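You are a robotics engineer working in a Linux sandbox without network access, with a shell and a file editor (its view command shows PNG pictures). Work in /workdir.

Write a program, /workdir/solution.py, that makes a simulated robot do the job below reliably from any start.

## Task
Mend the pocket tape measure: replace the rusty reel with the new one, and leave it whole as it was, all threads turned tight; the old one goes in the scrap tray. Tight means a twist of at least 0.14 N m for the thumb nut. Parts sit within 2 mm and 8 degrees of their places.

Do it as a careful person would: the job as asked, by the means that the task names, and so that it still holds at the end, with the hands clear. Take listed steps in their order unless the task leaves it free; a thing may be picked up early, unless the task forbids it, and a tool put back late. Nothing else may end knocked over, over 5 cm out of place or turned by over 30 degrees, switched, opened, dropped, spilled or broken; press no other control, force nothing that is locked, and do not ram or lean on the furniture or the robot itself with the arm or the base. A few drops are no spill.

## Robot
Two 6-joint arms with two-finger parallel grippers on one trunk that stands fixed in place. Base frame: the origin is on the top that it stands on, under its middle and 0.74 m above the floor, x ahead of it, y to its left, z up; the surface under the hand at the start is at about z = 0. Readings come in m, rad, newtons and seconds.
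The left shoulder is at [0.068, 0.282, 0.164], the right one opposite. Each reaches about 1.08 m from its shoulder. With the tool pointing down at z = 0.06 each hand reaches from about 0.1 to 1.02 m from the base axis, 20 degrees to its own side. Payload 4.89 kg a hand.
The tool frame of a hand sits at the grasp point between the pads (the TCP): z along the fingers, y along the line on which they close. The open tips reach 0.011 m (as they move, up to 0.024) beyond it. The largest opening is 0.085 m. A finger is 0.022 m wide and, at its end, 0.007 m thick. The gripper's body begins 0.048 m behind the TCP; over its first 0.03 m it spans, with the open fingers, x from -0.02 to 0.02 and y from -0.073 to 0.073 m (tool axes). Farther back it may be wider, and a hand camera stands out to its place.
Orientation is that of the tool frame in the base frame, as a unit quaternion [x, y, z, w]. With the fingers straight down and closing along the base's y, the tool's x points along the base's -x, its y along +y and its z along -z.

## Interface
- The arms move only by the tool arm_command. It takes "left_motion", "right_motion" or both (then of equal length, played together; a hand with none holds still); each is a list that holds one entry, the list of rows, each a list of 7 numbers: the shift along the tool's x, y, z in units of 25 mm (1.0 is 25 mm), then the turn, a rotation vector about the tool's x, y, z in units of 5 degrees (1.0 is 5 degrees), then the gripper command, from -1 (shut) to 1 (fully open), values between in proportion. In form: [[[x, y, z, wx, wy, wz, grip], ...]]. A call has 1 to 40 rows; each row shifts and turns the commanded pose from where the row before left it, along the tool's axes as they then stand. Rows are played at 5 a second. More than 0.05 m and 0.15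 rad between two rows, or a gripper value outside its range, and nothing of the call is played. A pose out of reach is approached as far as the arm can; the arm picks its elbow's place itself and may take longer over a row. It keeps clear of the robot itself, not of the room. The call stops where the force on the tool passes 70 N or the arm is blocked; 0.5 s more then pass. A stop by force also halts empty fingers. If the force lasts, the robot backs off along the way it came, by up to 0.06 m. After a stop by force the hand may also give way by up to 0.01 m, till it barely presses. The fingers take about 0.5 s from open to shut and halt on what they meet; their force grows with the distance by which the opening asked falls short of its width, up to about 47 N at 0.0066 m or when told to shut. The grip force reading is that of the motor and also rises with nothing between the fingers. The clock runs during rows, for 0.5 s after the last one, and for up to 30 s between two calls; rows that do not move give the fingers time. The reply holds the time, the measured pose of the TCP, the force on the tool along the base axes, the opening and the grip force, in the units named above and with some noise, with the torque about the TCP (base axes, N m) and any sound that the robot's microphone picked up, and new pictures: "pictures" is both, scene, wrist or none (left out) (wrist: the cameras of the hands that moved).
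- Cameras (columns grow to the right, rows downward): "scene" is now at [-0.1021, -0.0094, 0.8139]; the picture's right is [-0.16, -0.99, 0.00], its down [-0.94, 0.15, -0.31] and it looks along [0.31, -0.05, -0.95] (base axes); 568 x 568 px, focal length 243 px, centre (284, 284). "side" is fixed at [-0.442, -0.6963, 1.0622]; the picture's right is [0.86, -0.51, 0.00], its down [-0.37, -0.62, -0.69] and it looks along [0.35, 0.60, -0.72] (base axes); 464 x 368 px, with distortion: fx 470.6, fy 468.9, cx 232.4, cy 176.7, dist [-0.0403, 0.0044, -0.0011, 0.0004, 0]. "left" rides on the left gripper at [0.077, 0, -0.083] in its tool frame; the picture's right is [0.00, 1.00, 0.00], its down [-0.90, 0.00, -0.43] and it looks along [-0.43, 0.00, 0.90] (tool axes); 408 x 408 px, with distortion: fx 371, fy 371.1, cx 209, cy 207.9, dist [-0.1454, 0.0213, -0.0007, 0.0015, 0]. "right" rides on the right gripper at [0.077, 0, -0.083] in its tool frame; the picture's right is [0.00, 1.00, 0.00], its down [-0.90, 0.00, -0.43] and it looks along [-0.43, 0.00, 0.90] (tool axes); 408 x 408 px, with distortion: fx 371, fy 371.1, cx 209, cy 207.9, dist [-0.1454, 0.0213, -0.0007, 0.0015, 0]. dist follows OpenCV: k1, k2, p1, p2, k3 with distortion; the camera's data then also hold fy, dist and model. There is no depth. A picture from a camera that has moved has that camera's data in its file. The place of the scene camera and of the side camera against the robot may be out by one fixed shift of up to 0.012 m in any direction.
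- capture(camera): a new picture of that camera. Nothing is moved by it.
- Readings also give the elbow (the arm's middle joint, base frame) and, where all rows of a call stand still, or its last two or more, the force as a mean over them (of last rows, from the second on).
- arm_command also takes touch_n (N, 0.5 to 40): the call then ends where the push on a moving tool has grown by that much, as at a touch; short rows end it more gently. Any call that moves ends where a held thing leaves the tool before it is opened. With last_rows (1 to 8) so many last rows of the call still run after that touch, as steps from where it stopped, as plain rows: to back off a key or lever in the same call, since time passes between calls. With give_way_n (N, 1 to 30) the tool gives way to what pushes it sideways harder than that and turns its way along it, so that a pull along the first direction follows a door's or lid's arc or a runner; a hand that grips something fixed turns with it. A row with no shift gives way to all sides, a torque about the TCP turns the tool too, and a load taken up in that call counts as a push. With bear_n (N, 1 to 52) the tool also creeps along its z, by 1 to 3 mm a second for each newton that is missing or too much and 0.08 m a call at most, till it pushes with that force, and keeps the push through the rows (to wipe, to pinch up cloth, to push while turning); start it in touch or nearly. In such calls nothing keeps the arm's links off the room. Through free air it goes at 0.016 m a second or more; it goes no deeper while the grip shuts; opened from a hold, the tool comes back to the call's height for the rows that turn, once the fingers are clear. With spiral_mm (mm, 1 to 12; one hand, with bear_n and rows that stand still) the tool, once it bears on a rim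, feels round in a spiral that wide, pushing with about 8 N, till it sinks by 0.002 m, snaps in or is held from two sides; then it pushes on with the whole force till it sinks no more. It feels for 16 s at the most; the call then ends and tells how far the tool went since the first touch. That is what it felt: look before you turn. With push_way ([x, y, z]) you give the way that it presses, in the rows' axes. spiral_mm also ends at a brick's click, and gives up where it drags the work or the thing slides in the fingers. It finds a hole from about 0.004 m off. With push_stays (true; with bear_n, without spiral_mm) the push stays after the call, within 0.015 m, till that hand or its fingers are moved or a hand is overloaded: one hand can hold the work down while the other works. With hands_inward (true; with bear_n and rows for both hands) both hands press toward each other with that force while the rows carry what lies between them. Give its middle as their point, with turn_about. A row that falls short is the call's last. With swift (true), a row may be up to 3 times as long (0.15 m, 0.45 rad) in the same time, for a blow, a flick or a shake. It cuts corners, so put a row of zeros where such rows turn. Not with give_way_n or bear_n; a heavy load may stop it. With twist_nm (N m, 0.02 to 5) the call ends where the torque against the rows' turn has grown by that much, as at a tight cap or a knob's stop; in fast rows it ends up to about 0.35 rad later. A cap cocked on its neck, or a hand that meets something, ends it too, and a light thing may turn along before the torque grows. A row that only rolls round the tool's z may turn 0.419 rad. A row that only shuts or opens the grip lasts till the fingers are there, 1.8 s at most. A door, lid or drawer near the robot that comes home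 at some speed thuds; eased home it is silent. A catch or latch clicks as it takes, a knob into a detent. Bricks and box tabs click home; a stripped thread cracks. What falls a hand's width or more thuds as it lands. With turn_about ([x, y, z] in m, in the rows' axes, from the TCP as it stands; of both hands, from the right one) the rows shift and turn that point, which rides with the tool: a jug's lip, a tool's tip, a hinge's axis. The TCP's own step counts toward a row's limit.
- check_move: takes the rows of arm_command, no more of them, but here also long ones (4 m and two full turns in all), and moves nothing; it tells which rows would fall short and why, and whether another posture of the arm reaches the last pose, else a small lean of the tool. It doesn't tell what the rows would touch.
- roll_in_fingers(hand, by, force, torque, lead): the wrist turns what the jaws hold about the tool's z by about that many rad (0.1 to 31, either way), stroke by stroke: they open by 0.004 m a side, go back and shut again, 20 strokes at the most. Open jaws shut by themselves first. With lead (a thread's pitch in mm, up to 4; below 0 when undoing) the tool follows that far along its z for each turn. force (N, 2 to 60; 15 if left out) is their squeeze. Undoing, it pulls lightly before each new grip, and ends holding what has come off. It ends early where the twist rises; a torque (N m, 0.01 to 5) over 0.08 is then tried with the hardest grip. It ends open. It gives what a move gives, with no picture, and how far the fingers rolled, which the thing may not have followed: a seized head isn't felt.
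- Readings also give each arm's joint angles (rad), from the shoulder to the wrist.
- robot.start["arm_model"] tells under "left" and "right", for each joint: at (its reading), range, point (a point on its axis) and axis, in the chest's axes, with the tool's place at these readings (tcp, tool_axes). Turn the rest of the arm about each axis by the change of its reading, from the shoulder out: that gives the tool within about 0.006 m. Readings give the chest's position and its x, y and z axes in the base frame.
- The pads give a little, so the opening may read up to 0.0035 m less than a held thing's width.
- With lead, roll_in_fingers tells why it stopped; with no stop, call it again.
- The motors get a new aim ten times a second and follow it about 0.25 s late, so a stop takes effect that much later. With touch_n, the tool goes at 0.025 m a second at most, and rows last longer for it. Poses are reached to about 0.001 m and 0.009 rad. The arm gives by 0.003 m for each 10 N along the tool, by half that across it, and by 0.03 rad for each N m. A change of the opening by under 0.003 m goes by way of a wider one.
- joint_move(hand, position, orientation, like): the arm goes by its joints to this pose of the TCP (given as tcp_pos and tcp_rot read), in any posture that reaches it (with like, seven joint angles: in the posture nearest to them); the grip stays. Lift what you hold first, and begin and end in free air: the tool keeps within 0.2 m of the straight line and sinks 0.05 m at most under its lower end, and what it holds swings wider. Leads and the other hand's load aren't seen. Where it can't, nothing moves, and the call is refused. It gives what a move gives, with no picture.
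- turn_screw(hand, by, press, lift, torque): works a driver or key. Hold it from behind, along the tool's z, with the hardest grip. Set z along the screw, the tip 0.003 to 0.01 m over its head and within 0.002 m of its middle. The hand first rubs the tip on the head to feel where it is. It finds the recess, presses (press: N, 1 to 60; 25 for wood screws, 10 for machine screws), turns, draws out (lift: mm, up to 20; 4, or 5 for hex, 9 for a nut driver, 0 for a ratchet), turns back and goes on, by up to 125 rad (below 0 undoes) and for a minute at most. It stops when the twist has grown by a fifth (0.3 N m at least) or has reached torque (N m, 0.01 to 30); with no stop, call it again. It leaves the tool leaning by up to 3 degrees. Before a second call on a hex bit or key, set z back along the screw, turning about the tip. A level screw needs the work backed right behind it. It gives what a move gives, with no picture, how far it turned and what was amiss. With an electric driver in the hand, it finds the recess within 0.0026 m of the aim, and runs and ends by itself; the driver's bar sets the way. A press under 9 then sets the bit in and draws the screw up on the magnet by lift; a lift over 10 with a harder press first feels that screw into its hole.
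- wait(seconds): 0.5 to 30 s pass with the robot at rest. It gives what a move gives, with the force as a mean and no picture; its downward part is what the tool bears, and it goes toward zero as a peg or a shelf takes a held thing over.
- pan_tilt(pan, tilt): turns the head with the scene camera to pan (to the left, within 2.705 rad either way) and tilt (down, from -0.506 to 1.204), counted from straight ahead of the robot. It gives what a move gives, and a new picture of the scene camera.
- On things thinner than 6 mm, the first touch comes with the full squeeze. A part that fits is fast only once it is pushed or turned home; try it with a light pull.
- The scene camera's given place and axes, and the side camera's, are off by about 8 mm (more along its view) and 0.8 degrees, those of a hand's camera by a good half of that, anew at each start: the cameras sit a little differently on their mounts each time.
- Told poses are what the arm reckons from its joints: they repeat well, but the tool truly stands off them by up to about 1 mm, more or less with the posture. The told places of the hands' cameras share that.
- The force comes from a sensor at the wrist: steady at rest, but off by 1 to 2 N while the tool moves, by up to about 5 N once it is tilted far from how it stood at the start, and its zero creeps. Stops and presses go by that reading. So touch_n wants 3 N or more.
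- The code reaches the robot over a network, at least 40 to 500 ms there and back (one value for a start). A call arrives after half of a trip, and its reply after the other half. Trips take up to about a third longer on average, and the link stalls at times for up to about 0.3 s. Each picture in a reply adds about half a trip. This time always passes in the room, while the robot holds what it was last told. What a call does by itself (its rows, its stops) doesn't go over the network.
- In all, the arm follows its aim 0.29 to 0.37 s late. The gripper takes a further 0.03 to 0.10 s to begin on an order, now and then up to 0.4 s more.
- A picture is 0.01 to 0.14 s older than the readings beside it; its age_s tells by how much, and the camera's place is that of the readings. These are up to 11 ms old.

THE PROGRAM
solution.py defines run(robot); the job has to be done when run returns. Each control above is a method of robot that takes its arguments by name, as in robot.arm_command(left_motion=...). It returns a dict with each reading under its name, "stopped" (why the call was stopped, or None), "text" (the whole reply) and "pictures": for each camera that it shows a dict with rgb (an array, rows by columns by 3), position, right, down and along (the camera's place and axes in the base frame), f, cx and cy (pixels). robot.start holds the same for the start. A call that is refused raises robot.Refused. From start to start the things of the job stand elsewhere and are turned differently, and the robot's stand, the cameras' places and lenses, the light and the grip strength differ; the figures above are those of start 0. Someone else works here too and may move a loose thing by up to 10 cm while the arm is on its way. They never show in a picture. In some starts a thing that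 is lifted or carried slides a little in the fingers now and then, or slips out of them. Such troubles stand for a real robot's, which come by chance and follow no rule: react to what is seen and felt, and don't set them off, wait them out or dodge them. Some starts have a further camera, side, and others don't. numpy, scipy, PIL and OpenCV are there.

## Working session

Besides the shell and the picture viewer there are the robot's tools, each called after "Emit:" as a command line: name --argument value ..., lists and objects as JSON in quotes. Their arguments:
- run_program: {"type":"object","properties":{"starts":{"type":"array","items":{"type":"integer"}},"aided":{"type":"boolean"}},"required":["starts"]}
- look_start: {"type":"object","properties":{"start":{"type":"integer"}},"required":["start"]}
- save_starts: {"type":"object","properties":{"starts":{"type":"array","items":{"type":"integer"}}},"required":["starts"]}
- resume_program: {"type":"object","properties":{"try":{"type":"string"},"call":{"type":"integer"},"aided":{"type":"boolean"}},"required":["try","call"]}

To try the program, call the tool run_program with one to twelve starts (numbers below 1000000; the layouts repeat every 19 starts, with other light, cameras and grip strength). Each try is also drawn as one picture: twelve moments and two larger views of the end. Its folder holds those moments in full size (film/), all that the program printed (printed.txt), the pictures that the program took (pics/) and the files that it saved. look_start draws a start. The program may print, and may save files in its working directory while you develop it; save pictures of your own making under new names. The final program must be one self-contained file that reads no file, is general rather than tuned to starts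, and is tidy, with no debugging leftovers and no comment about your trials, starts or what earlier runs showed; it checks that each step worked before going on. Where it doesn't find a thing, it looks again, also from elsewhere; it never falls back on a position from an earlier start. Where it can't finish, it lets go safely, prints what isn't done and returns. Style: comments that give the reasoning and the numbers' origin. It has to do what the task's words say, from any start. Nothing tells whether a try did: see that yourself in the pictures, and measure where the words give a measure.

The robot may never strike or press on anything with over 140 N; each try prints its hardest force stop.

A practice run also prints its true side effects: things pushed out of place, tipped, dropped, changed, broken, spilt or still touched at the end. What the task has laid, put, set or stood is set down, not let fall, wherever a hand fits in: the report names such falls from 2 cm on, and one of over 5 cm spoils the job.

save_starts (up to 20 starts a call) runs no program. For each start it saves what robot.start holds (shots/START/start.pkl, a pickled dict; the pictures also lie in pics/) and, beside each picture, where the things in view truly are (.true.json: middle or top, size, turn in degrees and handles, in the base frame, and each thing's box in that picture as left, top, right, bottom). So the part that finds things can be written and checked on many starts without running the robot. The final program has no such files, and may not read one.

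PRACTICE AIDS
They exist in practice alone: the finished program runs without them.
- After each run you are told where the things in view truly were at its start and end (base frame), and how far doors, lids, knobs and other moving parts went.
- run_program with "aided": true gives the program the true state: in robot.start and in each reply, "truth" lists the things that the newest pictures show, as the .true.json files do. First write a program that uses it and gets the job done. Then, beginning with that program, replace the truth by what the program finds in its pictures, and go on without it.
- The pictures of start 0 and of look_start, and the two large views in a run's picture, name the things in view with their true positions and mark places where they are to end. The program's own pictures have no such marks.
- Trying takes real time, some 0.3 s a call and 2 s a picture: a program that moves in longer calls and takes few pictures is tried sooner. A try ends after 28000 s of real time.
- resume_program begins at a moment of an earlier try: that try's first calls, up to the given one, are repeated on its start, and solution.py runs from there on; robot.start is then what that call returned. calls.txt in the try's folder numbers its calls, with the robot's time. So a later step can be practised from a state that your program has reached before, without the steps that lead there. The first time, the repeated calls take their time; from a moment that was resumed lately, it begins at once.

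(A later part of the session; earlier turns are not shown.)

```bash
cd /workdir && cat src/d_job.py
```

```text
# --------------------------------------------------------------------------------------
# Handling the parts.
# --------------------------------------------------------------------------------------

@dataclass
class Grip:
    """How a part is held from above."""
    height: float       # of the TCP over the part's foot
    width: float        # what the opening then reads
    opening: float      # to pass over it
    turns: np.ndarray   # tool yaws against the part's that suit, the best first
    radius: float       # of the part with all that stands out


ANY_TURN = rad(np.arange(0.0, 360, 15))
# The fingertips stay 4 mm over the nut's foot.
NUT_GRIP = Grip(0.0285, 0.0192, 0.034, ANY_TURN, 0.012)
# Pairs of facets face each other at these yaws.
COVER_GRIP = Grip(0.024, 0.0575, 0.074, rad([-50, -30, 130, 150, -10, 170]), 0.043)
# The fingertips stay over the case's lip, and these yaws keep them off the tail.
REEL_GRIP = Grip(0.0338, 0.0445, 0.062, rad([-50, -35, -65, -20, -80, 130, 145, 115, 160, 100]), 0.048)
BY_NUT = Grip(NUT_SEAT + NUT_GRIP.height, 0.0192, 0.034, ANY_TURN, 0.048)
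BY_POST = Grip(0.052, 0.005, 0.025, ANY_TURN, 0.048)

LOOK_OPENING = 0.074        # the fingers are out of the camera's way
CAMERA_OUT, CAMERA_UP = 0.077, 0.083
CARRY = 0.04                # a carried part's foot: just over the post, so a slip is a short fall
STAND_BACK = 0.05           # from this far behind its goal the camera sees past what is carried
# Where the right hand surveys from, as (x, y, yaw); the left hand mirrors it.
SURVEY = [(0.2, -0.2, -90), (0.22, 0.08, -90), (0.22, 0.2, 0), (0.22, -0.12, 0)]


class Part:
    def __init__(self, name, looks, grip=None):
        self.name, self.looks, self.grip = name, looks, grip
        self.look = looks[0]
        self.place = None       # where it was last seen or put
        self.apart = False      # it lies by itself, not on the case
        self.blocked = []       # tool yaws at which the fingers did not get down to it


def distance(a, b):
    return float(np.linalg.norm(np.subtract(a[:2], b[:2])))


def longest_run(yaws, clear):
    runs = [run for run in np.split(np.arange(len(yaws)), np.flatnonzero(np.diff(clear.astype(int))) + 1)
            if clear[run[0]]]
    return yaws[max(runs, key=len)] if runs else yaws[:0]


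def stand_back(state):
    return pose(state[:3] - STAND_BACK * unit(state[3]), state[2] + CARRY, *state[3:])


class Bench:
    """The table with its loose things, and one hand at a time that looks at them and moves them."""

    def __init__(self, robot):
        self.hands = make_hands(robot)
        self.hand = self.hands[1]
        self.case = Part("tape measure", [CLOSED_CASE], BY_NUT)
        self.nut = Part("thumb nut", [NUT], NUT_GRIP)
        self.cover = Part("cover", [COVER], COVER_GRIP)
        self.rusty = Part("rusty reel", [RUSTY_REEL], REEL_GRIP)
        self.new = Part("new reel", [NEW_REEL], REEL_GRIP)
        self.tray = Part("scrap tray", [SCRAP_TRAY])
        self.case.apart = self.new.apart = True
        self.table = ground((0.15, 0), 0.4, 0.005)
        self.bare = None        # where the table was seen bare
        self.view = None        # the last close view
        self.held, self.held_at = None, None

    def use(self, hand):
        if hand is not self.hand:
            self.hand.park()
            self.hand = hand
            hand.to_gate()

    def others(self, part):
        return [other for other in (self.case, self.nut, self.cover, self.rusty, self.new)
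                if other is not part and other.apart and other.place is not None]

    # ---- looking
    def hide_leaflet(self, view):
        leaflet = self.hand.leaflet
        if leaflet is not None and view.tcp[2] > 0.15:
            corners = leaflet_corners(leaflet)
            origin, axes = view.frame()
            if ((corners - origin) @ axes[:, 2]).min() > 0.01:
                view.hide(corners)
        return view

    def survey(self):
        """Views of all the table from high up; they also tell where the leaflet stands and what is bare."""
        hand, views = self.hand, []
        hand.opening = FULL_OPENING
        if hand.state[2] < TRAVEL_Z - 0.01:
            hand.to_gate()
        for x, y, yaw in SURVEY:
            xy = (x, -hand.side * y)
            yaws = hand.yaws(xy, rad(1))
            hand.travel(pose(xy, TRAVEL_Z, yaws[abs(wrap(yaws + hand.side * rad(yaw))).argmin()]), TRAVEL_Z)
            views.append(View(hand))
        if hand.leaflet is None:
            hand.leaflet = hand.other.leaflet = find_leaflet(views)
        views = [self.hide_leaflet(view) for view in views]
        self.bare = np.max([view.sample("bare", self.table) for view in views], 0)
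        return views

    def viewpoints(self, xy, lowest):
        """The lowest states from which the camera has a free view of xy, all at one height and slant."""
        hand = self.hand
        for z in [z for z in (HOVER_Z, 0.11, 0.15, 0.21, 0.27, TRAVEL_Z) if z >= lowest]:
            best = []
            for slant in rad([28, 15, 38]):
                ahead = CAMERA_OUT - (z + CAMERA_UP - 0.015) * np.tan(slant)
                states = np.array([pose(xy[:2] - ahead * unit(yaw)[:2], z, yaw) for yaw in hand.yaws(xy, rad(10))])
                eyes = states[:, :3] + CAMERA_OUT * unit(states[:, 3]) + CAMERA_UP * UP
                sight = np.linspace(eyes, np.tile([*xy[:2], 0.015], (len(eyes), 1)), 16)[:12]
                free = np.min([segment_distance(sight, np.array(a), np.array(b)).min(0) - r for a, b, r in MAST], 0)
                states = states[(hand.clearance(states, LOOK_OPENING) > 0.004) & (free > 0.012)]
                best = states if len(states) > len(best) + 6 or not len(best) else best
            if len(best) >= 4:
                return best
        raise Trouble(f"the {hand.name} hand has no view of {np.round(xy[:2], 2)}")

    def look(self, xy, lowest=HOVER_Z, turn=0.0):
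        """A view of xy, from about the present yaw or from one that differs by turn."""
        hand, states = self.hand, self.viewpoints(xy, lowest)
        hand.opening = LOOK_OPENING
        hand.travel(states[abs(abs(states[:, 3] - hand.state[3]) - turn).argmin()])
        return self.hide_leaflet(View(hand))

    def rough(self, views, part, centre, half, wrong=()):
        """(score, look, place) for each way in which the part may show, the likeliest first."""
        taken = [other.place for other in self.others(part)] + list(wrong) if part.grip else []
        found = [(look, *detect(views, look, 0.0, centre, half, taken)) for look in part.looks]
        return sorted(((score, look, place) for look, place, score in found if score > 0.2), key=lambda f: -f[0])

    def calibrate(self, view, look, place):
        """Walk the camera round a part to learn how the camera sits, if that promises to tell much more
        than is known: a large part and a wide arc tell most. Says whether it did."""
        hand, views = self.hand, [view]
        states = self.viewpoints(place, HOVER_Z)
        worth = look.radius * min(np.ptp(states[:, 3]), rad(200))
        if worth < 1.25 * hand.calibration:
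            return False
        states = states[np.linspace(0.1 * len(states), 0.9 * len(states) - 1, 4).astype(int)]
        for state in states if abs(states[0, 3] - hand.state[3]) < abs(states[-1, 3] - hand.state[3]) else states[::-1]:
            hand.travel(state)
            views.append(View(hand))
        views.append(self.look(place, states[0, 2] + 0.06, rad(60)))
        found = [detect([view], look, place[Z], place, 0.03) for view in views]
        if (np.median([score for _, score in found]) > 0.3
                and calibrate(views, look, np.median([place for place, _ in found], 0))):
            hand.calibration = worth
        return True

    def close_look(self, part, turn):
        """Measure the part near where it is thought to be, following it if it lies off to a side."""
        walked = False
        for _ in range(4):
            view = self.view = self.look(part.place, turn=turn)
            found = self.rough([view], part, part.place, 0.14)
            if not found:
                return False
            for _, look, place in found:
                place[Z] = 0.0 if part is self.case else floor_under([view], look, place)
            if not walked and distance(found[0][2], part.place) < 0.03 and self.calibrate(view, *found[0][1:]):
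                if not self.hand.calibration:
                    return False
                walked, turn = True, 0.0
                continue
            fits = [(*measure([view], look, detect([view], look, place[Z], place, 0.02)[0]), look, score)
                    for score, look, place in found]
            place, agree, look, score = max(fits, key=lambda f: f[1] + 0.3 * f[3])
            if agree < 0.4:
                place = found[0][2]
            moved = distance(place, part.place)
            if agree < 0.4 and moved < 0.025:
                return False
            part.place, turn = place, 0.0
            if moved < 0.025:
                part.look = look
                return True
        return False

    def locate(self, part):
        """Find a part exactly. Where it is not where it was, search ever wider, with both hands."""
        last, wrong = part.place, []
        for search in ("close", "close", "near", "near", "survey", "again", "other hand", "again"):
            if search == "other hand":
                self.use(self.hand.other)
                wrong = []
            if search == "near" and last is not None:
                found = self.rough([self.look(last, 0.21, rad(100))], part, last, 0.19, wrong)
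            elif search in ("survey", "other hand", "again"):
                views = views if search == "again" else self.survey()
                found = self.rough(views, part, (0.12, 0), 0.42, wrong)
            else:
                found = [(1, None, last)] if last is not None else []
            if found:
                part.place = found[0][2]
                if self.close_look(part, rad(70) if wrong else 0.0):
                    return
                wrong.append(found[0][2] if search != "close" else np.full(2, np.inf))
        part.place = last
        raise Trouble(f"the {part.name} was not found")

    def locate_tray(self):
        """The tray is too large for a close view, and a few mm are of no matter."""
        for search in ("near", "near", "survey", "other hand"):
            if search == "other hand":
                self.use(self.hand.other)
            if search == "near" and self.tray.place is not None:
                found = self.rough([self.look(self.tray.place, 0.21)], self.tray, self.tray.place, 0.19)
            else:
                found = self.rough(self.survey(), self.tray, (0.12, 0), 0.42)
            if found:
                settled = self.tray.place is not None and distance(found[0][2], self.tray.place) < 0.03
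                self.tray.place = found[0][2]
                if settled or search != "near":
                    return
        raise Trouble("the scrap tray was not found")

    # ---- choosing
    def room(self, hand, xy):
        """The share of all yaws at which the hand can work at xy and look at it past a load."""
        states = np.array([pose(xy, COVER_GRIP.height, yaw) for yaw in hand.yaws(xy, rad(20))])
        behind = hand.clearance([stand_back(state) for state in states], 0.06, hand.other.park_state())
        return float(((hand.column_clearance(states, LOOK_OPENING) > 0.002) & (behind > 0.002)).mean())

    def free_spot(self, part, near, hands):
        """A bare spot, clear of the other parts, that is close to near and roomy for all these hands."""
        radius = max(part.grip.radius + 0.008, 0.03)
        free = cv2.filter2D(self.bare, -1, ring_kernel(0, radius, 0.005), borderType=cv2.BORDER_CONSTANT) > 0.95
        spots = self.table[::3, ::3][free[::3, ::3]]
        for other in self.others(part) + [self.tray] * (self.tray.place is not None):
            apart = radius + (other.grip.radius + 0.015 if other.grip else 0.09)
            spots = spots[np.linalg.norm(spots[:, :2] - other.place[:2], axis=1) > apart]
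        best = (-np.inf, None)
        for spot in sorted(spots, key=lambda spot: distance(spot, near)):
            cost = 2 * distance(spot, near)
            if 0.85 - cost <= best[0]:
                break
            room = min(self.room(hand, spot) for hand in hands)
            if room > 0.2 and min(room, 0.85) - cost > best[0]:
                best = (min(room, 0.85) - cost, spot)
        if best[1] is None:
            raise Trouble(f"no free spot for the {part.name}")
        return best[1]

    def grip_states(self, hand, grip, place, turns, lean):
        """The states that hold a part at place, and the clearance of each."""
        middle = hand.pan(place) + np.pi
        yaws = middle + wrap(turns - middle)
        reach = tip_reach(grip.width)
        # A leaning hand keeps its fingertips where they were, and a little higher for their lower corner.
        tip = place[:3] + (grip.height - reach + 0.005 * abs(np.sin(lean))) * UP
        tcps = tip - reach * tool_axes(yaws, np.full_like(yaws, lean))[..., 2]
        states = np.c_[tcps, yaws, np.full_like(yaws, lean)]
        return states, hand.column_clearance(states, grip.opening)

    def way(self, hand, part, goal, lean=0.0):
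        """The best pair of states to take a part and to put it at goal (x, y, z and perhaps yaw), or None."""
        grip, free_yaw = part.grip, len(goal) == 3
        takes, take_room = self.grip_states(hand, grip, part.place, part.place[YAW] + grip.turns, lean)
        puts, put_room = self.grip_states(hand, grip, goal, ANY_TURN if free_yaw else goal[YAW] + grip.turns, lean)
        if part is not self.case:
            behind = [stand_back(state) for state in puts]
            put_room = np.minimum(put_room, hand.clearance(behind, grip.width, hand.other.park_state()))
        take_room -= 0.003 * len(part.blocked)
        for yaw in part.blocked:
            take_room[abs(wrap(takes[:, 3] - yaw)) < 0.2] = -1
        room = np.minimum(take_room[:, None], put_room)
        if not free_yaw:
            room[~np.eye(len(room), dtype=bool)] = -1
        rank = 0 if grip.turns is ANY_TURN else np.arange(len(takes))[:, None]
        turning = abs(takes[:, 3:4] - puts[:, 3]) + abs(takes[:, 3:4] - hand.state[3])
        merit = np.where(room > 0, np.minimum(room, 0.015) - 0.001 * rank - 0.0004 * turning, -np.inf)
        take, put = np.unravel_index(merit.argmax(), merit.shape)
        return (takes[take], puts[put]) if room[take, put] > 0 else None

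    # ---- taking and putting
    def held_place(self, tcp=None, yaw=None):
        """Where the held part is, by the measured pose or for a given one."""
        tcp = self.hand.position if tcp is None else tcp
        yaw = self.hand.unwrapped_yaw(self.hand.axes) if yaw is None else yaw
        return np.r_[tcp + spin(yaw) @ self.held_at[:3], yaw + self.held_at[YAW], 0, 0]
< truncated lines 291-427 >
...self.jammed = self.shut = self.shifted = self.finished = False

    def begin(self):
        for hand in self.hands:
            hand.rise(TRAVEL_Z + 0.02, 0.045)
        self.hand.other.park()
        views = self.survey()
        for part in (self.new, self.case, self.tray):
            found = self.rough(views, part, (0.12, 0), 0.42)
            part.place = found[0][2] if found else None

    def inspect(self, part=None):
        """See where the case is and what is on it; a part named is on it and gets its place from it."""
        self.locate(self.case)
        self.nut_on = self.case.look is CLOSED_CASE and nut_shows(self.view, self.case.place)
        self.case.grip = BY_NUT if self.nut_on else BY_POST
        self.renewed |= self.case.look is NEW_IN_CASE
        if self.home is None:
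            self.home = self.case.place.copy()
        if part:
            part.place = self.seat(part)

    def seat(self, part):
        foot = {self.nut: LOOSE_NUT, self.cover: CASE_RIM}.get(part, CASE_FLOOR)
        return self.case.place + [0, 0, foot, 0, 0, 0]

    def step(self):
        """Look at the case, and do what its state calls for next."""
        if self.bare is None:
            self.begin()
        if self.case.place is not None and not self.hand.calibration:
            self.use(self.roomier_hand())
        self.inspect()
        look = self.case.look
        if self.shut:
            self.put_back()
        elif self.room(self.roomier_hand(), self.case.place) < 0.55:
            self.shifted = True
            self.move_aside(self.case, self.case.place, refresh=lambda _: self.inspect())
        elif self.nut_on and self.room(self.hand, self.case.place) < 0.55:
            self.use(self.hand.other)
        elif self.nut_on:
            self.screw_home() if self.renewed and not self.jammed else self.unscrew()
        elif look is CLOSED_CASE:
            self.fit_part(self.nut) if self.renewed and not self.jammed else self.take_cover_off()
        elif look is NEW_IN_CASE:
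            self.jammed = False
            self.fit_part(self.cover)
        elif look is RUSTY_IN_CASE or not self.scrapped:
            self.scrap()
        else:
            self.fit_part(self.new)

    def roomier_hand(self):
        return max((self.hand, self.hand.other),
                   key=lambda hand: min(self.room(hand, self.case.place), 0.7) + 0.05 * (hand is self.hand))

    # ---- the nut
    def sweep(self):
        """The lowest and highest yaw between which the hand can turn on the nut."""
        yaws = self.hand.yaws(self.case.place)
        states = [pose(self.case.place, BY_NUT.height - 0.005, yaw) for yaw in yaws]
        yaws = longest_run(yaws, self.hand.column_clearance(states, BY_NUT.opening) > 0.002)
        if len(yaws) < 20:
            raise Trouble("no room to turn the nut")
        return yaws[0], yaws[-1]

    def grip_nut(self, yaw):
        hand = self.hand
        state = pose(self.case.place, BY_NUT.height + 0.0005, yaw)
        hand.opening = BY_NUT.opening
        above = pose(state, HOVER_Z, hand.state[3])
        if hand.state[2] < HOVER_Z + 0.005 and distance(hand.state, state) < 0.004:
            hand.run(hand.line(above) + hand.roll(yaw - above[3]))
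        else:
            hand.travel(pose(state, HOVER_Z, yaw))
        if hand.run(hand.line(state, 0.004) + hand.still(), touch_n=5):
            raise Trouble("the fingers did not get down to the nut")
        hand.fingers(0)
        if abs(hand.width - BY_NUT.width) > 0.003:
            raise Trouble("the grip on the nut failed")

    def turn_nut(self, angle, press):
        """Turn while pressing; the still rows before it give the press time to build up."""
        hand = self.hand
        stopped = hand.run(hand.still(1 + int(np.sqrt(press))) + hand.roll(angle), bear_n=press)
        if stopped:
            raise Trouble(f"turning the nut was stopped ({stopped})")
        self.turns_out += angle / (2 * np.pi)

    def turn_hard(self, angle):
        """Tighten in five steps under the hard press. Returns the torque once it has built up.

        bear_n stops at 52 N, so the rest of the press comes from aiming deeper.
        """
        hand, torques = self.hand, []
        self.turn_nut(0, 50)
        for _ in range(5):
            deeper = hand.row(GIVE * np.clip(hand.push - HARD_PRESS, -8, 8) * UP)
            if hand.run([deeper] + hand.roll(-angle / 5, 0.12)):
                raise Trouble("tightening was stopped")
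            torques.append(hand.reading("moment")[2])
        return float(np.median(torques[2:]))

    def release_nut(self):
        """A press leaves the true aim unknown by some mm; in free air the measured pose tells it again."""
        hand = self.hand
        hand.unload()
        hand.fingers(BY_NUT.opening)
        hand.rise(HOVER_Z)
        hand.trust_readings(1)

    def stroke_angle(self):
        """Strokes that are no multiple of a half turn centre the nut from ever other sides."""
        low, high = self.sweep()
        return low, high, max(angle for angle in rad([90, 135, 225, 270, 315]) if angle <= high - low)

    def touch_nut(self):
        """The height at which shut fingers touch the top of the nut."""
        hand = self.hand
        hand.rise(HOVER_Z)
        hand.opening = 0
        hand.travel(pose(self.case.place, HOVER_Z, np.clip(hand.state[3], *self.sweep())))
        seated = NUT_SEAT + NUT_HEIGHT + tip_reach(0)
        touched = hand.feel_down(seated + 0.008, seated - 0.004)
        height = hand.position[2]
        hand.rise(HOVER_Z)
        if not touched:
            raise Trouble("the nut was not felt")
        return height

    def unscrew(self):
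        hand, nut = self.hand, self.nut
        if self.nut_top is None:
            self.nut_top = self.touch_nut()
        low, high, angle = self.stroke_angle()
        while self.turns_out < THREAD_TURNS + 0.6:
            self.grip_nut(low)
            self.turn_nut(angle, LOOSEN_PRESS if self.turns_out < 0.5 else RUN_PRESS)
            self.release_nut()
        nut.place = self.seat(nut)
        self.take(nut, pose(nut.place, LOOSE_NUT + NUT_GRIP.height, hand.state[3]))
        # A short lift shows whether the case still hangs on the nut.
        hand.rise(hand.state[2] + 0.006, 0.003)
        view = View(hand)
        heights = [measure([view], CLOSED_CASE, self.case.place * [1, 1, 0, 1, 1, 1] + [0, 0, z, 0, 0, 0])[1]
                   for z in (0, 0.006)]
        if heights[1] > heights[0]:
            hand.feel_down(hand.state[2], hand.state[2] - 0.009)
            self.let_go()
            self.turns_out = 0.0
            raise Trouble("the nut was not off yet")
        self.case.looks = [CLOSED_CASE, RUSTY_IN_CASE, EMPTY_CASE, NEW_IN_CASE]
        self.lift()
        self.lay_aside(self.case.place)

    def follow_case(self):
        """See the case from between the strokes. Returns how far it has turned."""
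        before = self.case.place
        place, agree = measure([View(self.hand)], CLOSED_CASE, before)
        if agree > 0.4:
            self.case.place = place
        return abs(wrap(self.case.place[YAW] - before[YAW]))

    def screw_home(self):
        """Run the nut down until the case turns along with it, check its height and tighten it.

        Under the hard press the nut slides in the pads until the fingertips stand on the cover. Their rub
        is measured while the nut still runs free; what more it takes to turn the case is the nut's twist.
        """
        hand, seated = self.hand, False
        low, high, angle = self.stroke_angle()
        while not seated and self.turns_out > -3:
            self.grip_nut(high)
            if self.rub is None and self.turns_out < 4:
                self.rub = self.turn_hard(rad(45))
            else:
                self.turn_nut(-angle, RUN_PRESS)
            self.release_nut()
            if self.turns_out < 1.2:
                seated = self.follow_case() > rad(30) and self.turns_out < 0.1
        self.turns_out = 0.0
        if self.touch_nut() > self.nut_top + 0.0013:
            self.jammed = True
            raise Trouble("the nut does not go down")
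        # The nut's way down takes the press off it, so each fresh grip brings it a little further.
        for grips in range(1, 5):
            self.grip_nut(high)
            self.twist = self.turn_hard(min(high - low, rad(150))) - self.rub
            self.release_nut()
            if grips >= 2 and self.twist > TIGHT:
                break
            self.follow_case()
        self.shut = True

    # ---- the other parts
    def take_cover_off(self):
        self.cover.place, self.cover.apart = self.seat(self.cover), False
        self.move_aside(self.cover, self.case.place, refresh=self.inspect)

    def tray_goal(self):
        return np.r_[self.tray.place[:2], TRAY_FLOOR]

    def scrap(self):
        rusty = self.rusty
        rusty.apart = self.case.look is not RUSTY_IN_CASE
        if rusty.apart:
            self.locate(rusty)
            self.scrapped = share([self.view], "red", around(RUSTY_REEL, rusty.place)) > 0.5
            if self.scrapped:
                return
        self.locate_tray()
        if rusty.apart:
            put = self.fetch(rusty, self.tray_goal())
        else:
            rusty.place = self.seat(rusty)
            if not self.way(self.hand, rusty, self.tray_goal()) and self.way(self.hand.other, rusty, self.tray_goal()):
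                self.use(self.hand.other)
            self.inspect(rusty)
            way = self.way(self.hand, rusty, self.tray_goal())
            if not way:
                return self.move_aside(rusty, self.tray.place, self.hands, self.inspect)
            self.take(rusty, way[0])
            self.lift()
            put = way[1]
        # With its tail the reel's middle lies off its axis.
        goal = self.tray_goal() - spin(put[3] + self.held_at[YAW]) @ [0.007, -0.005, 0]
        state = self.state_for(goal, put)
        view, _ = self.view_past_load(state)
        if share([view], "red", disc(self.tray.place, 0, 0.05, TRAY_FLOOR)) < 0.85:
            raise Trouble("the scrap tray is no longer there")
        self.set_down(state)
        rusty.apart = True
        self.locate(rusty)
        self.scrapped = share([self.view], "red", around(RUSTY_REEL, rusty.place)) > 0.5

    def fit_part(self, part):
        """Bring a part over the post and lower it to its seat."""
        part.apart = True
        size = 3 if part is self.nut else 6
        put = self.fetch(part, self.seat(part)[:size])
        hand = self.hand
        view, firm = self.view_past_load(self.state_for(self.seat(part)[:size], put))
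        if not firm:
            raise Trouble(f"the {part.name} slid in the fingers")
        place, agree = fit([view], self.case.look, self.case.place, (X, Y, YAW), (10, 6, 3, 2))
        if agree < 0.4 or distance(place, self.case.place) > 0.006:
            raise Trouble("the case is no longer there")
        self.case.place = place
        seat = self.seat(part)[:size]
        state = self.state_for(seat, put)
        self.carry(pose(state, stand_back(state)[2] - seat[Z], state[3]))
        self.lower_to_seat(state, state[2] + POST_TOP + 0.002 - seat[Z])
        part.apart = False
        if part is self.nut:
            self.turns_out = THREAD_TURNS
        self.let_go()

    def lower_to_seat(self, state, over_post):
        """The cover has 0.3 mm of play on the lip, less than the arm has in its joints. A part that rests
        too high is wiggled under a press too light to drag the case, until it drops in."""
        hand, part = self.hand, self.held
        hand.run(hand.line(pose(state, over_post, state[3]), 0.004) + hand.still())
        touched = hand.feel_down(over_post, state[2] - 0.004)
        for radius in (0.0015, 0.002, 0.0025, 0):
            gap = hand.position[2] - state[2]
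            if not hand.holding:
                raise Trouble(f"the {part.name} slipped out")
            if not touched or gap < -0.002:
                raise Trouble(f"the {part.name} did not meet its seat")
            if gap < 0.001:
                return
            if radius:
                hand.run(hand.still(2) + hand.wiggle(radius), bear_n=3)
        raise Trouble(f"the {part.name} stuck {1000 * gap:.0f} mm over its seat")

    def put_back(self):
        """Lay the tape measure as it lay: tightening has turned it, and it may have been moved for room."""
        case = self.case
        goal = self.home if self.shifted else np.r_[case.place[:3], self.home[YAW], 0, 0]
        near = distance(goal, case.place) < 0.01
        miss = wrap(goal[YAW] - case.place[YAW])
        if near and abs(miss) < rad(8):
            self.finished = True
            return
        for part_of_turn in (1, 0.5, 0):
            goal = np.r_[goal[:3], case.place[YAW] + part_of_turn * miss, 0, 0]
            way = self.way(self.hand, case, goal)
            if way:
                above = 0.004 if near else CARRY
                self.take(case, way[0])
                self.lift(above)
                return self.set_down(self.state_for(goal, way[1]), above)
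        if not self.way(self.hand.other, case, goal):
            self.finished = True
        self.use(self.hand.other)

    # ---- the whole
    def make_safe(self):
        """Put down what is held and get the hand clear of the table."""
        hand = self.hand
        hand.unload()
        if self.held and hand.holding:
            self.lift()
            if hand.holding:
                return self.lay_aside(self.case.place)
        if self.held:
            self.held.place, self.held.apart = self.held_place(), True
        self.held, hand.load = None, 0.0
        if hand.opening == 0:
            hand.fingers(min(hand.width + 0.015, FULL_OPENING))
        hand.rise(HOVER_Z)

    def withdraw(self):
        try:
            self.make_safe()
        except Trouble:
            self.hand.feel_down(self.hand.state[2], tip_reach(0))
            self.let_go()
        try:
            self.hand.to_gate()
        except Trouble as trouble:
            print("Trouble:", trouble)

    def not_done(self):
        return [text for done, text in (
            (self.scrapped, "the rusty reel is not in the scrap tray"), (self.renewed, "the new reel is not in"),
            (self.shut, "the tape measure is not screwed shut"),
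            (not self.shut or self.twist > 0.14, f"the nut took only {self.twist:.2f} N m")) if not done]


def run(robot):
    job, troubles = Job(robot), 0
    for _ in range(80):
        try:
            job.make_safe()
            job.step()
            troubles = 0
        except Trouble as trouble:
            print("Trouble:", trouble)
            troubles += 1
        if job.finished or troubles >= 8:
            break
    job.withdraw()
    print("Not done: " + "; ".join(job.not_done()) if job.not_done() else "The tape measure is mended.")
```

```bash
cd /workdir && sed -n 285,432p src/d_job.py; cat dev/exp_twist.py
```

```text
    # ---- taking and putting
    def held_place(self, tcp=None, yaw=None):
        """Where the held part is, by the measured pose or for a given one."""
        tcp = self.hand.position if tcp is None else tcp
        yaw = self.hand.unwrapped_yaw(self.hand.axes) if yaw is None else yaw
        return np.r_[tcp + spin(yaw) @ self.held_at[:3], yaw + self.held_at[YAW], 0, 0]

    def note_held(self, place):
        yaw = self.hand.unwrapped_yaw(self.hand.axes)
        self.held_at = np.r_[spin(-yaw) @ (place[:3] - self.hand.position), wrap(place[YAW] - yaw)]

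    def take(self, part, state):
        """Close the fingers on a part, and see how it sits in them while its height is still known."""
        hand, grip = self.hand, part.grip
        hand.opening = grip.opening
        hand.travel(pose(state, max(state[2] + 0.02, HOVER_Z), *state[3:]))
        stopped = hand.run(hand.line(state, 0.004) + hand.still(), touch_n=5)
        if stopped or np.linalg.norm(hand.position - state[:3]) > 0.002:
            part.blocked.append(state[3])
            raise Trouble(f"the fingers did not get down to the {part.name}")
        hand.fingers(0)
        if abs(hand.width - grip.width) > 0.004:
            raise Trouble(f"the grip on the {part.name} failed")
        place, agree = fit([View(hand)], part.look, part.place, (X, Y, YAW), (12, 6, 3, 2))
        self.held, hand.load, part.blocked = part, grip.radius, []
        self.note_held(place if agree > 0.3 else part.place)

    def lift(self, foot=CARRY):
        """Straight up and slowly, as the part may have to slide off the post."""
        self.hand.rise(foot - self.held_at[Z], 0.006)
        if not self.hand.holding:
            raise Trouble(f"the {self.held.name} slipped out")

    def state_for(self, goal, put):
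        """The state near put that brings the held part, as it sits in the fingers, to goal."""
        yaw = put[3] if len(goal) == 3 else put[3] + wrap(goal[YAW] - self.held_at[YAW] - put[3])
        return np.r_[goal[:3] - spin(yaw) @ self.held_at[:3], yaw, put[4]]

    def carry(self, state):
        self.hand.travel(state, state[2])

    def view_past_load(self, state):
        """Look at the goal from behind it, and check that the load still sits as it was taken."""
        part = self.held
        self.carry(stand_back(state))
        view, expected = View(self.hand), self.held_place()
        place, agree = fit([view], part.look, expected, (X, Y, YAW), (10, 6, 3, 2))
        firm = agree > 0.25 and distance(place, expected) < 0.001
        if firm:
            self.note_held(place)
        outline = np.c_[SHELL, np.zeros(len(SHELL))] if part is self.cover else circle(part.grip.width / 2 + 0.002)[0]
        if part.grip is REEL_GRIP:
            outline = np.r_[outline, [[0.039, -0.02, 0], [0.039, -0.031, 0]]]
        view.hide(to_base(at_heights(1.04 * outline, -0.002, part.look.top + 0.001), place))
        return view, firm

    def let_go(self):
        hand, part = self.hand, self.held
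        hand.unload()
        part.place = self.held_place()
        hand.fingers(part.grip.opening)
        self.held, hand.load = None, 0.0
        hand.rise(HOVER_Z)

    def set_down(self, state, above=CARRY):
        """Lower the load until it rests, so that it does not fall; a part that slid rests sooner."""
        hand = self.hand
        self.carry(state + [0, 0, above, 0, 0])
        touched = hand.feel_down(state[2] + 0.006, state[2] - 0.005)
        if not hand.holding:
            raise Trouble(f"the {self.held.name} slipped out")
        if not touched or hand.position[2] > state[2] + 0.009:
            raise Trouble(f"the {self.held.name} did not come to rest where it should")
        self.let_go()

    def lay_aside(self, near, hands=None):
        """Put the load on a free spot, after a look that it is still free."""
        hand, part = self.hand, self.held
        for _ in range(4):
            spot = self.free_spot(part, near, hands or [hand])
            puts, room = self.grip_states(hand, part.grip, spot, ANY_TURN, hand.state[4])
            room = np.minimum(room, hand.clearance([stand_back(state) for state in puts]))
            state = self.state_for(spot, puts[(np.minimum(room, 0.01) - 0.001 * abs(puts[:, 3] - hand.state[3])).argmax()])
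            view, _ = self.view_past_load(state)
            if share([view], "bare", disc(spot, 0, part.grip.radius + 0.005)) > 0.85:
                part.apart = True
                return self.set_down(state)
            self.bare[np.linalg.norm(self.table - spot, axis=-1) < 0.03] = 0
        raise Trouble(f"no free spot for the {part.name}")

    def move_aside(self, part, near, hands=None, refresh=None):
        """Move a part to a free spot with whichever hand can take it, leaning if it must."""
        for lean in rad([0, 15, -15, 28, -28]):
            for hand in (self.hand, self.hand.other):
                if self.way(hand, part, self.free_spot(part, near, hands or [hand]), lean):
                    if hand is not self.hand:
                        self.use(hand)
                        (refresh or self.locate)(part)
                    way = self.way(self.hand, part, self.free_spot(part, near, hands or [self.hand]), lean)
                    if way:
                        self.take(part, way[0])
                        self.lift()
                        return self.lay_aside(near, hands)
        raise Trouble(f"neither hand can take the {part.name}")

    def fetch(self, part, goal):
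        """Take a loose part so that it can be put at goal, handing it on by the table if need be."""
        for _ in range(4):
            self.locate(part)
            way = self.way(self.hand, part, goal)
            if way:
                self.take(part, way[0])
                self.lift()
                return way[1]
            if self.way(self.hand.other, part, goal):
                self.use(self.hand.other)
            else:
                self.move_aside(part, self.case.place, self.hands)
        raise Trouble(f"the {part.name} cannot be brought where it belongs")


# --------------------------------------------------------------------------------------
# The job. The case is light and loose, so the hand that turns the nut also presses it on the
# table, whose friction then holds about 0.007 N m for each newton.
# --------------------------------------------------------------------------------------

RUN_PRESS = 10              # holds against the free thread (0.03 N m); the nut slides in the pads from 13 N
LOOSEN_PRESS = 45           # holds against a nut that was turned on by hand
HARD_PRESS = 57             # leaves about 0.2 N m for the nut, and is well short of the 70 N stop
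THREAD_TURNS, LOOSE_NUT = 6.1, 0.031    # it is off after that many turns, and then rests at this height
TIGHT = 0.14 + 0.015        # what the task asks, and the noise of the torque reading


class Job(Bench):
    def __init__(self, robot):
        super().__init__(robot)
        self.home = None            # where the tape measure lay
        self.nut_top = None         # TCP height at which shut fingers touched the seated nut
        self.turns_out = 0.0
        self.rub = None             # torque of the fingertips on the cover under the hard press
        self.twist = 0.0            # what the nut took at last
        self.nut_on = True
        self.scrapped = self.renewed = self.jammed = self.shut = self.shifted = self.finished = False

    def begin(self):
        for hand in self.hands:
            hand.rise(TRAVEL_Z + 0.02, 0.045)
        self.hand.other.park()

def _mzs(h, n=2):
    out=[h.reading('moment')[2]]
    for _ in range(n):
        h.readings.update(h.robot.wait(seconds=0.5)); out.append(h.reading('moment')[2])
    return np.array(out)
def run(robot):
    job=Job(robot); L,R=job.hands
    job.begin(); job.use(L); job.inspect()
    c=job.case.place.copy()
    def rel():
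        robot.capture(camera='left'); return _rel()
    yaws=L.yaws(c,rad(1)); y0=yaws[abs(wrap(yaws-rad(90))).argmin()]
    job.grip_nut(y0); L.run(L.roll(wrap(rad(-47)-c[YAW]),0.1)); job.release_nut(); job.follow_case()
    print('case',_fm(job.case.place),rel())
    def go(p,step=0.02,**o):
        d=p-R.aim; n=int(np.linalg.norm(d)/step)+1
        s=R.run([R.row(d/n) for _ in range(n)]+R.still(),**o); print('R',R.position*1000,R.reading('wrist_force'),s,'short' if 'reach' in R.readings['text'] else '')
        if 'reach' in R.readings['text']: R.trust_readings(1)
    lean=rad(58); z=np.array([0,np.sin(lean),-np.cos(lean)]); x=np.array([-1.,0,0]); ax=np.c_[x,np.cross(z,x),z]
    edge=np.r_[job.case.place[:2],0.025]+[0,-0.033,0]
    tcp=edge-0.0247*z-0.007*ax[:,1]*(1 if ax[2,1]<0 else -1)
    job.grip_nut(y0+rad(25)); L.fingers(0.025); zero=_mzs(L,8).mean(); L.fingers(0)
    R.fingers(0)
    R.readings.update(robot.joint_move(hand='right',position=[0.25,-0.2,0.3],orientation=Rotation.from_matrix(ax).as_quat().tolist()))
    R.aim,R.aim_axes=R.position,R.axes
    go(np.array([tcp[0],-0.035,0.2])); go(np.array([tcp[0],-0.022,0.125])); go(tcp+[0,0,0.008]); go(tcp+[0,0,-0.003],0.002); go(tcp+[0,0,-0.012],0.002)
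    if R.push<8: return
    def steps(a,n,stop=9):
        for k in range(n):
            L.run(L.roll(rad(a))); m=_mzs(L)-zero
            print('  hand %.1f'%np.degrees(L.unwrapped_yaw(L.axes)),'rel',rel(),'case',PROXY.truth['tape measure case']['yaw'],'Mz',m*1000,'w%.1f'%(L.width*1000),L.reading('wrist_force'),'R',R.reading('wrist_force'),[l for l in L.readings['text'].splitlines() if 'sound' in l or 'heard' in l])
            if abs(m.mean())>stop: return True
    print('loosen'); steps(2,3); steps(8,1)
    print('tighten'); steps(-8,1)
    for k in range(4):
        if steps(-6,9,0.3): break
        L.fingers(0.025); L.run(L.roll(rad(60))); L.fingers(0); print('regrip',rel())
    print('loosen'); steps(5,10)
    L.fingers(0.025); go(tcp+[0,0,0.008],0.004)
```

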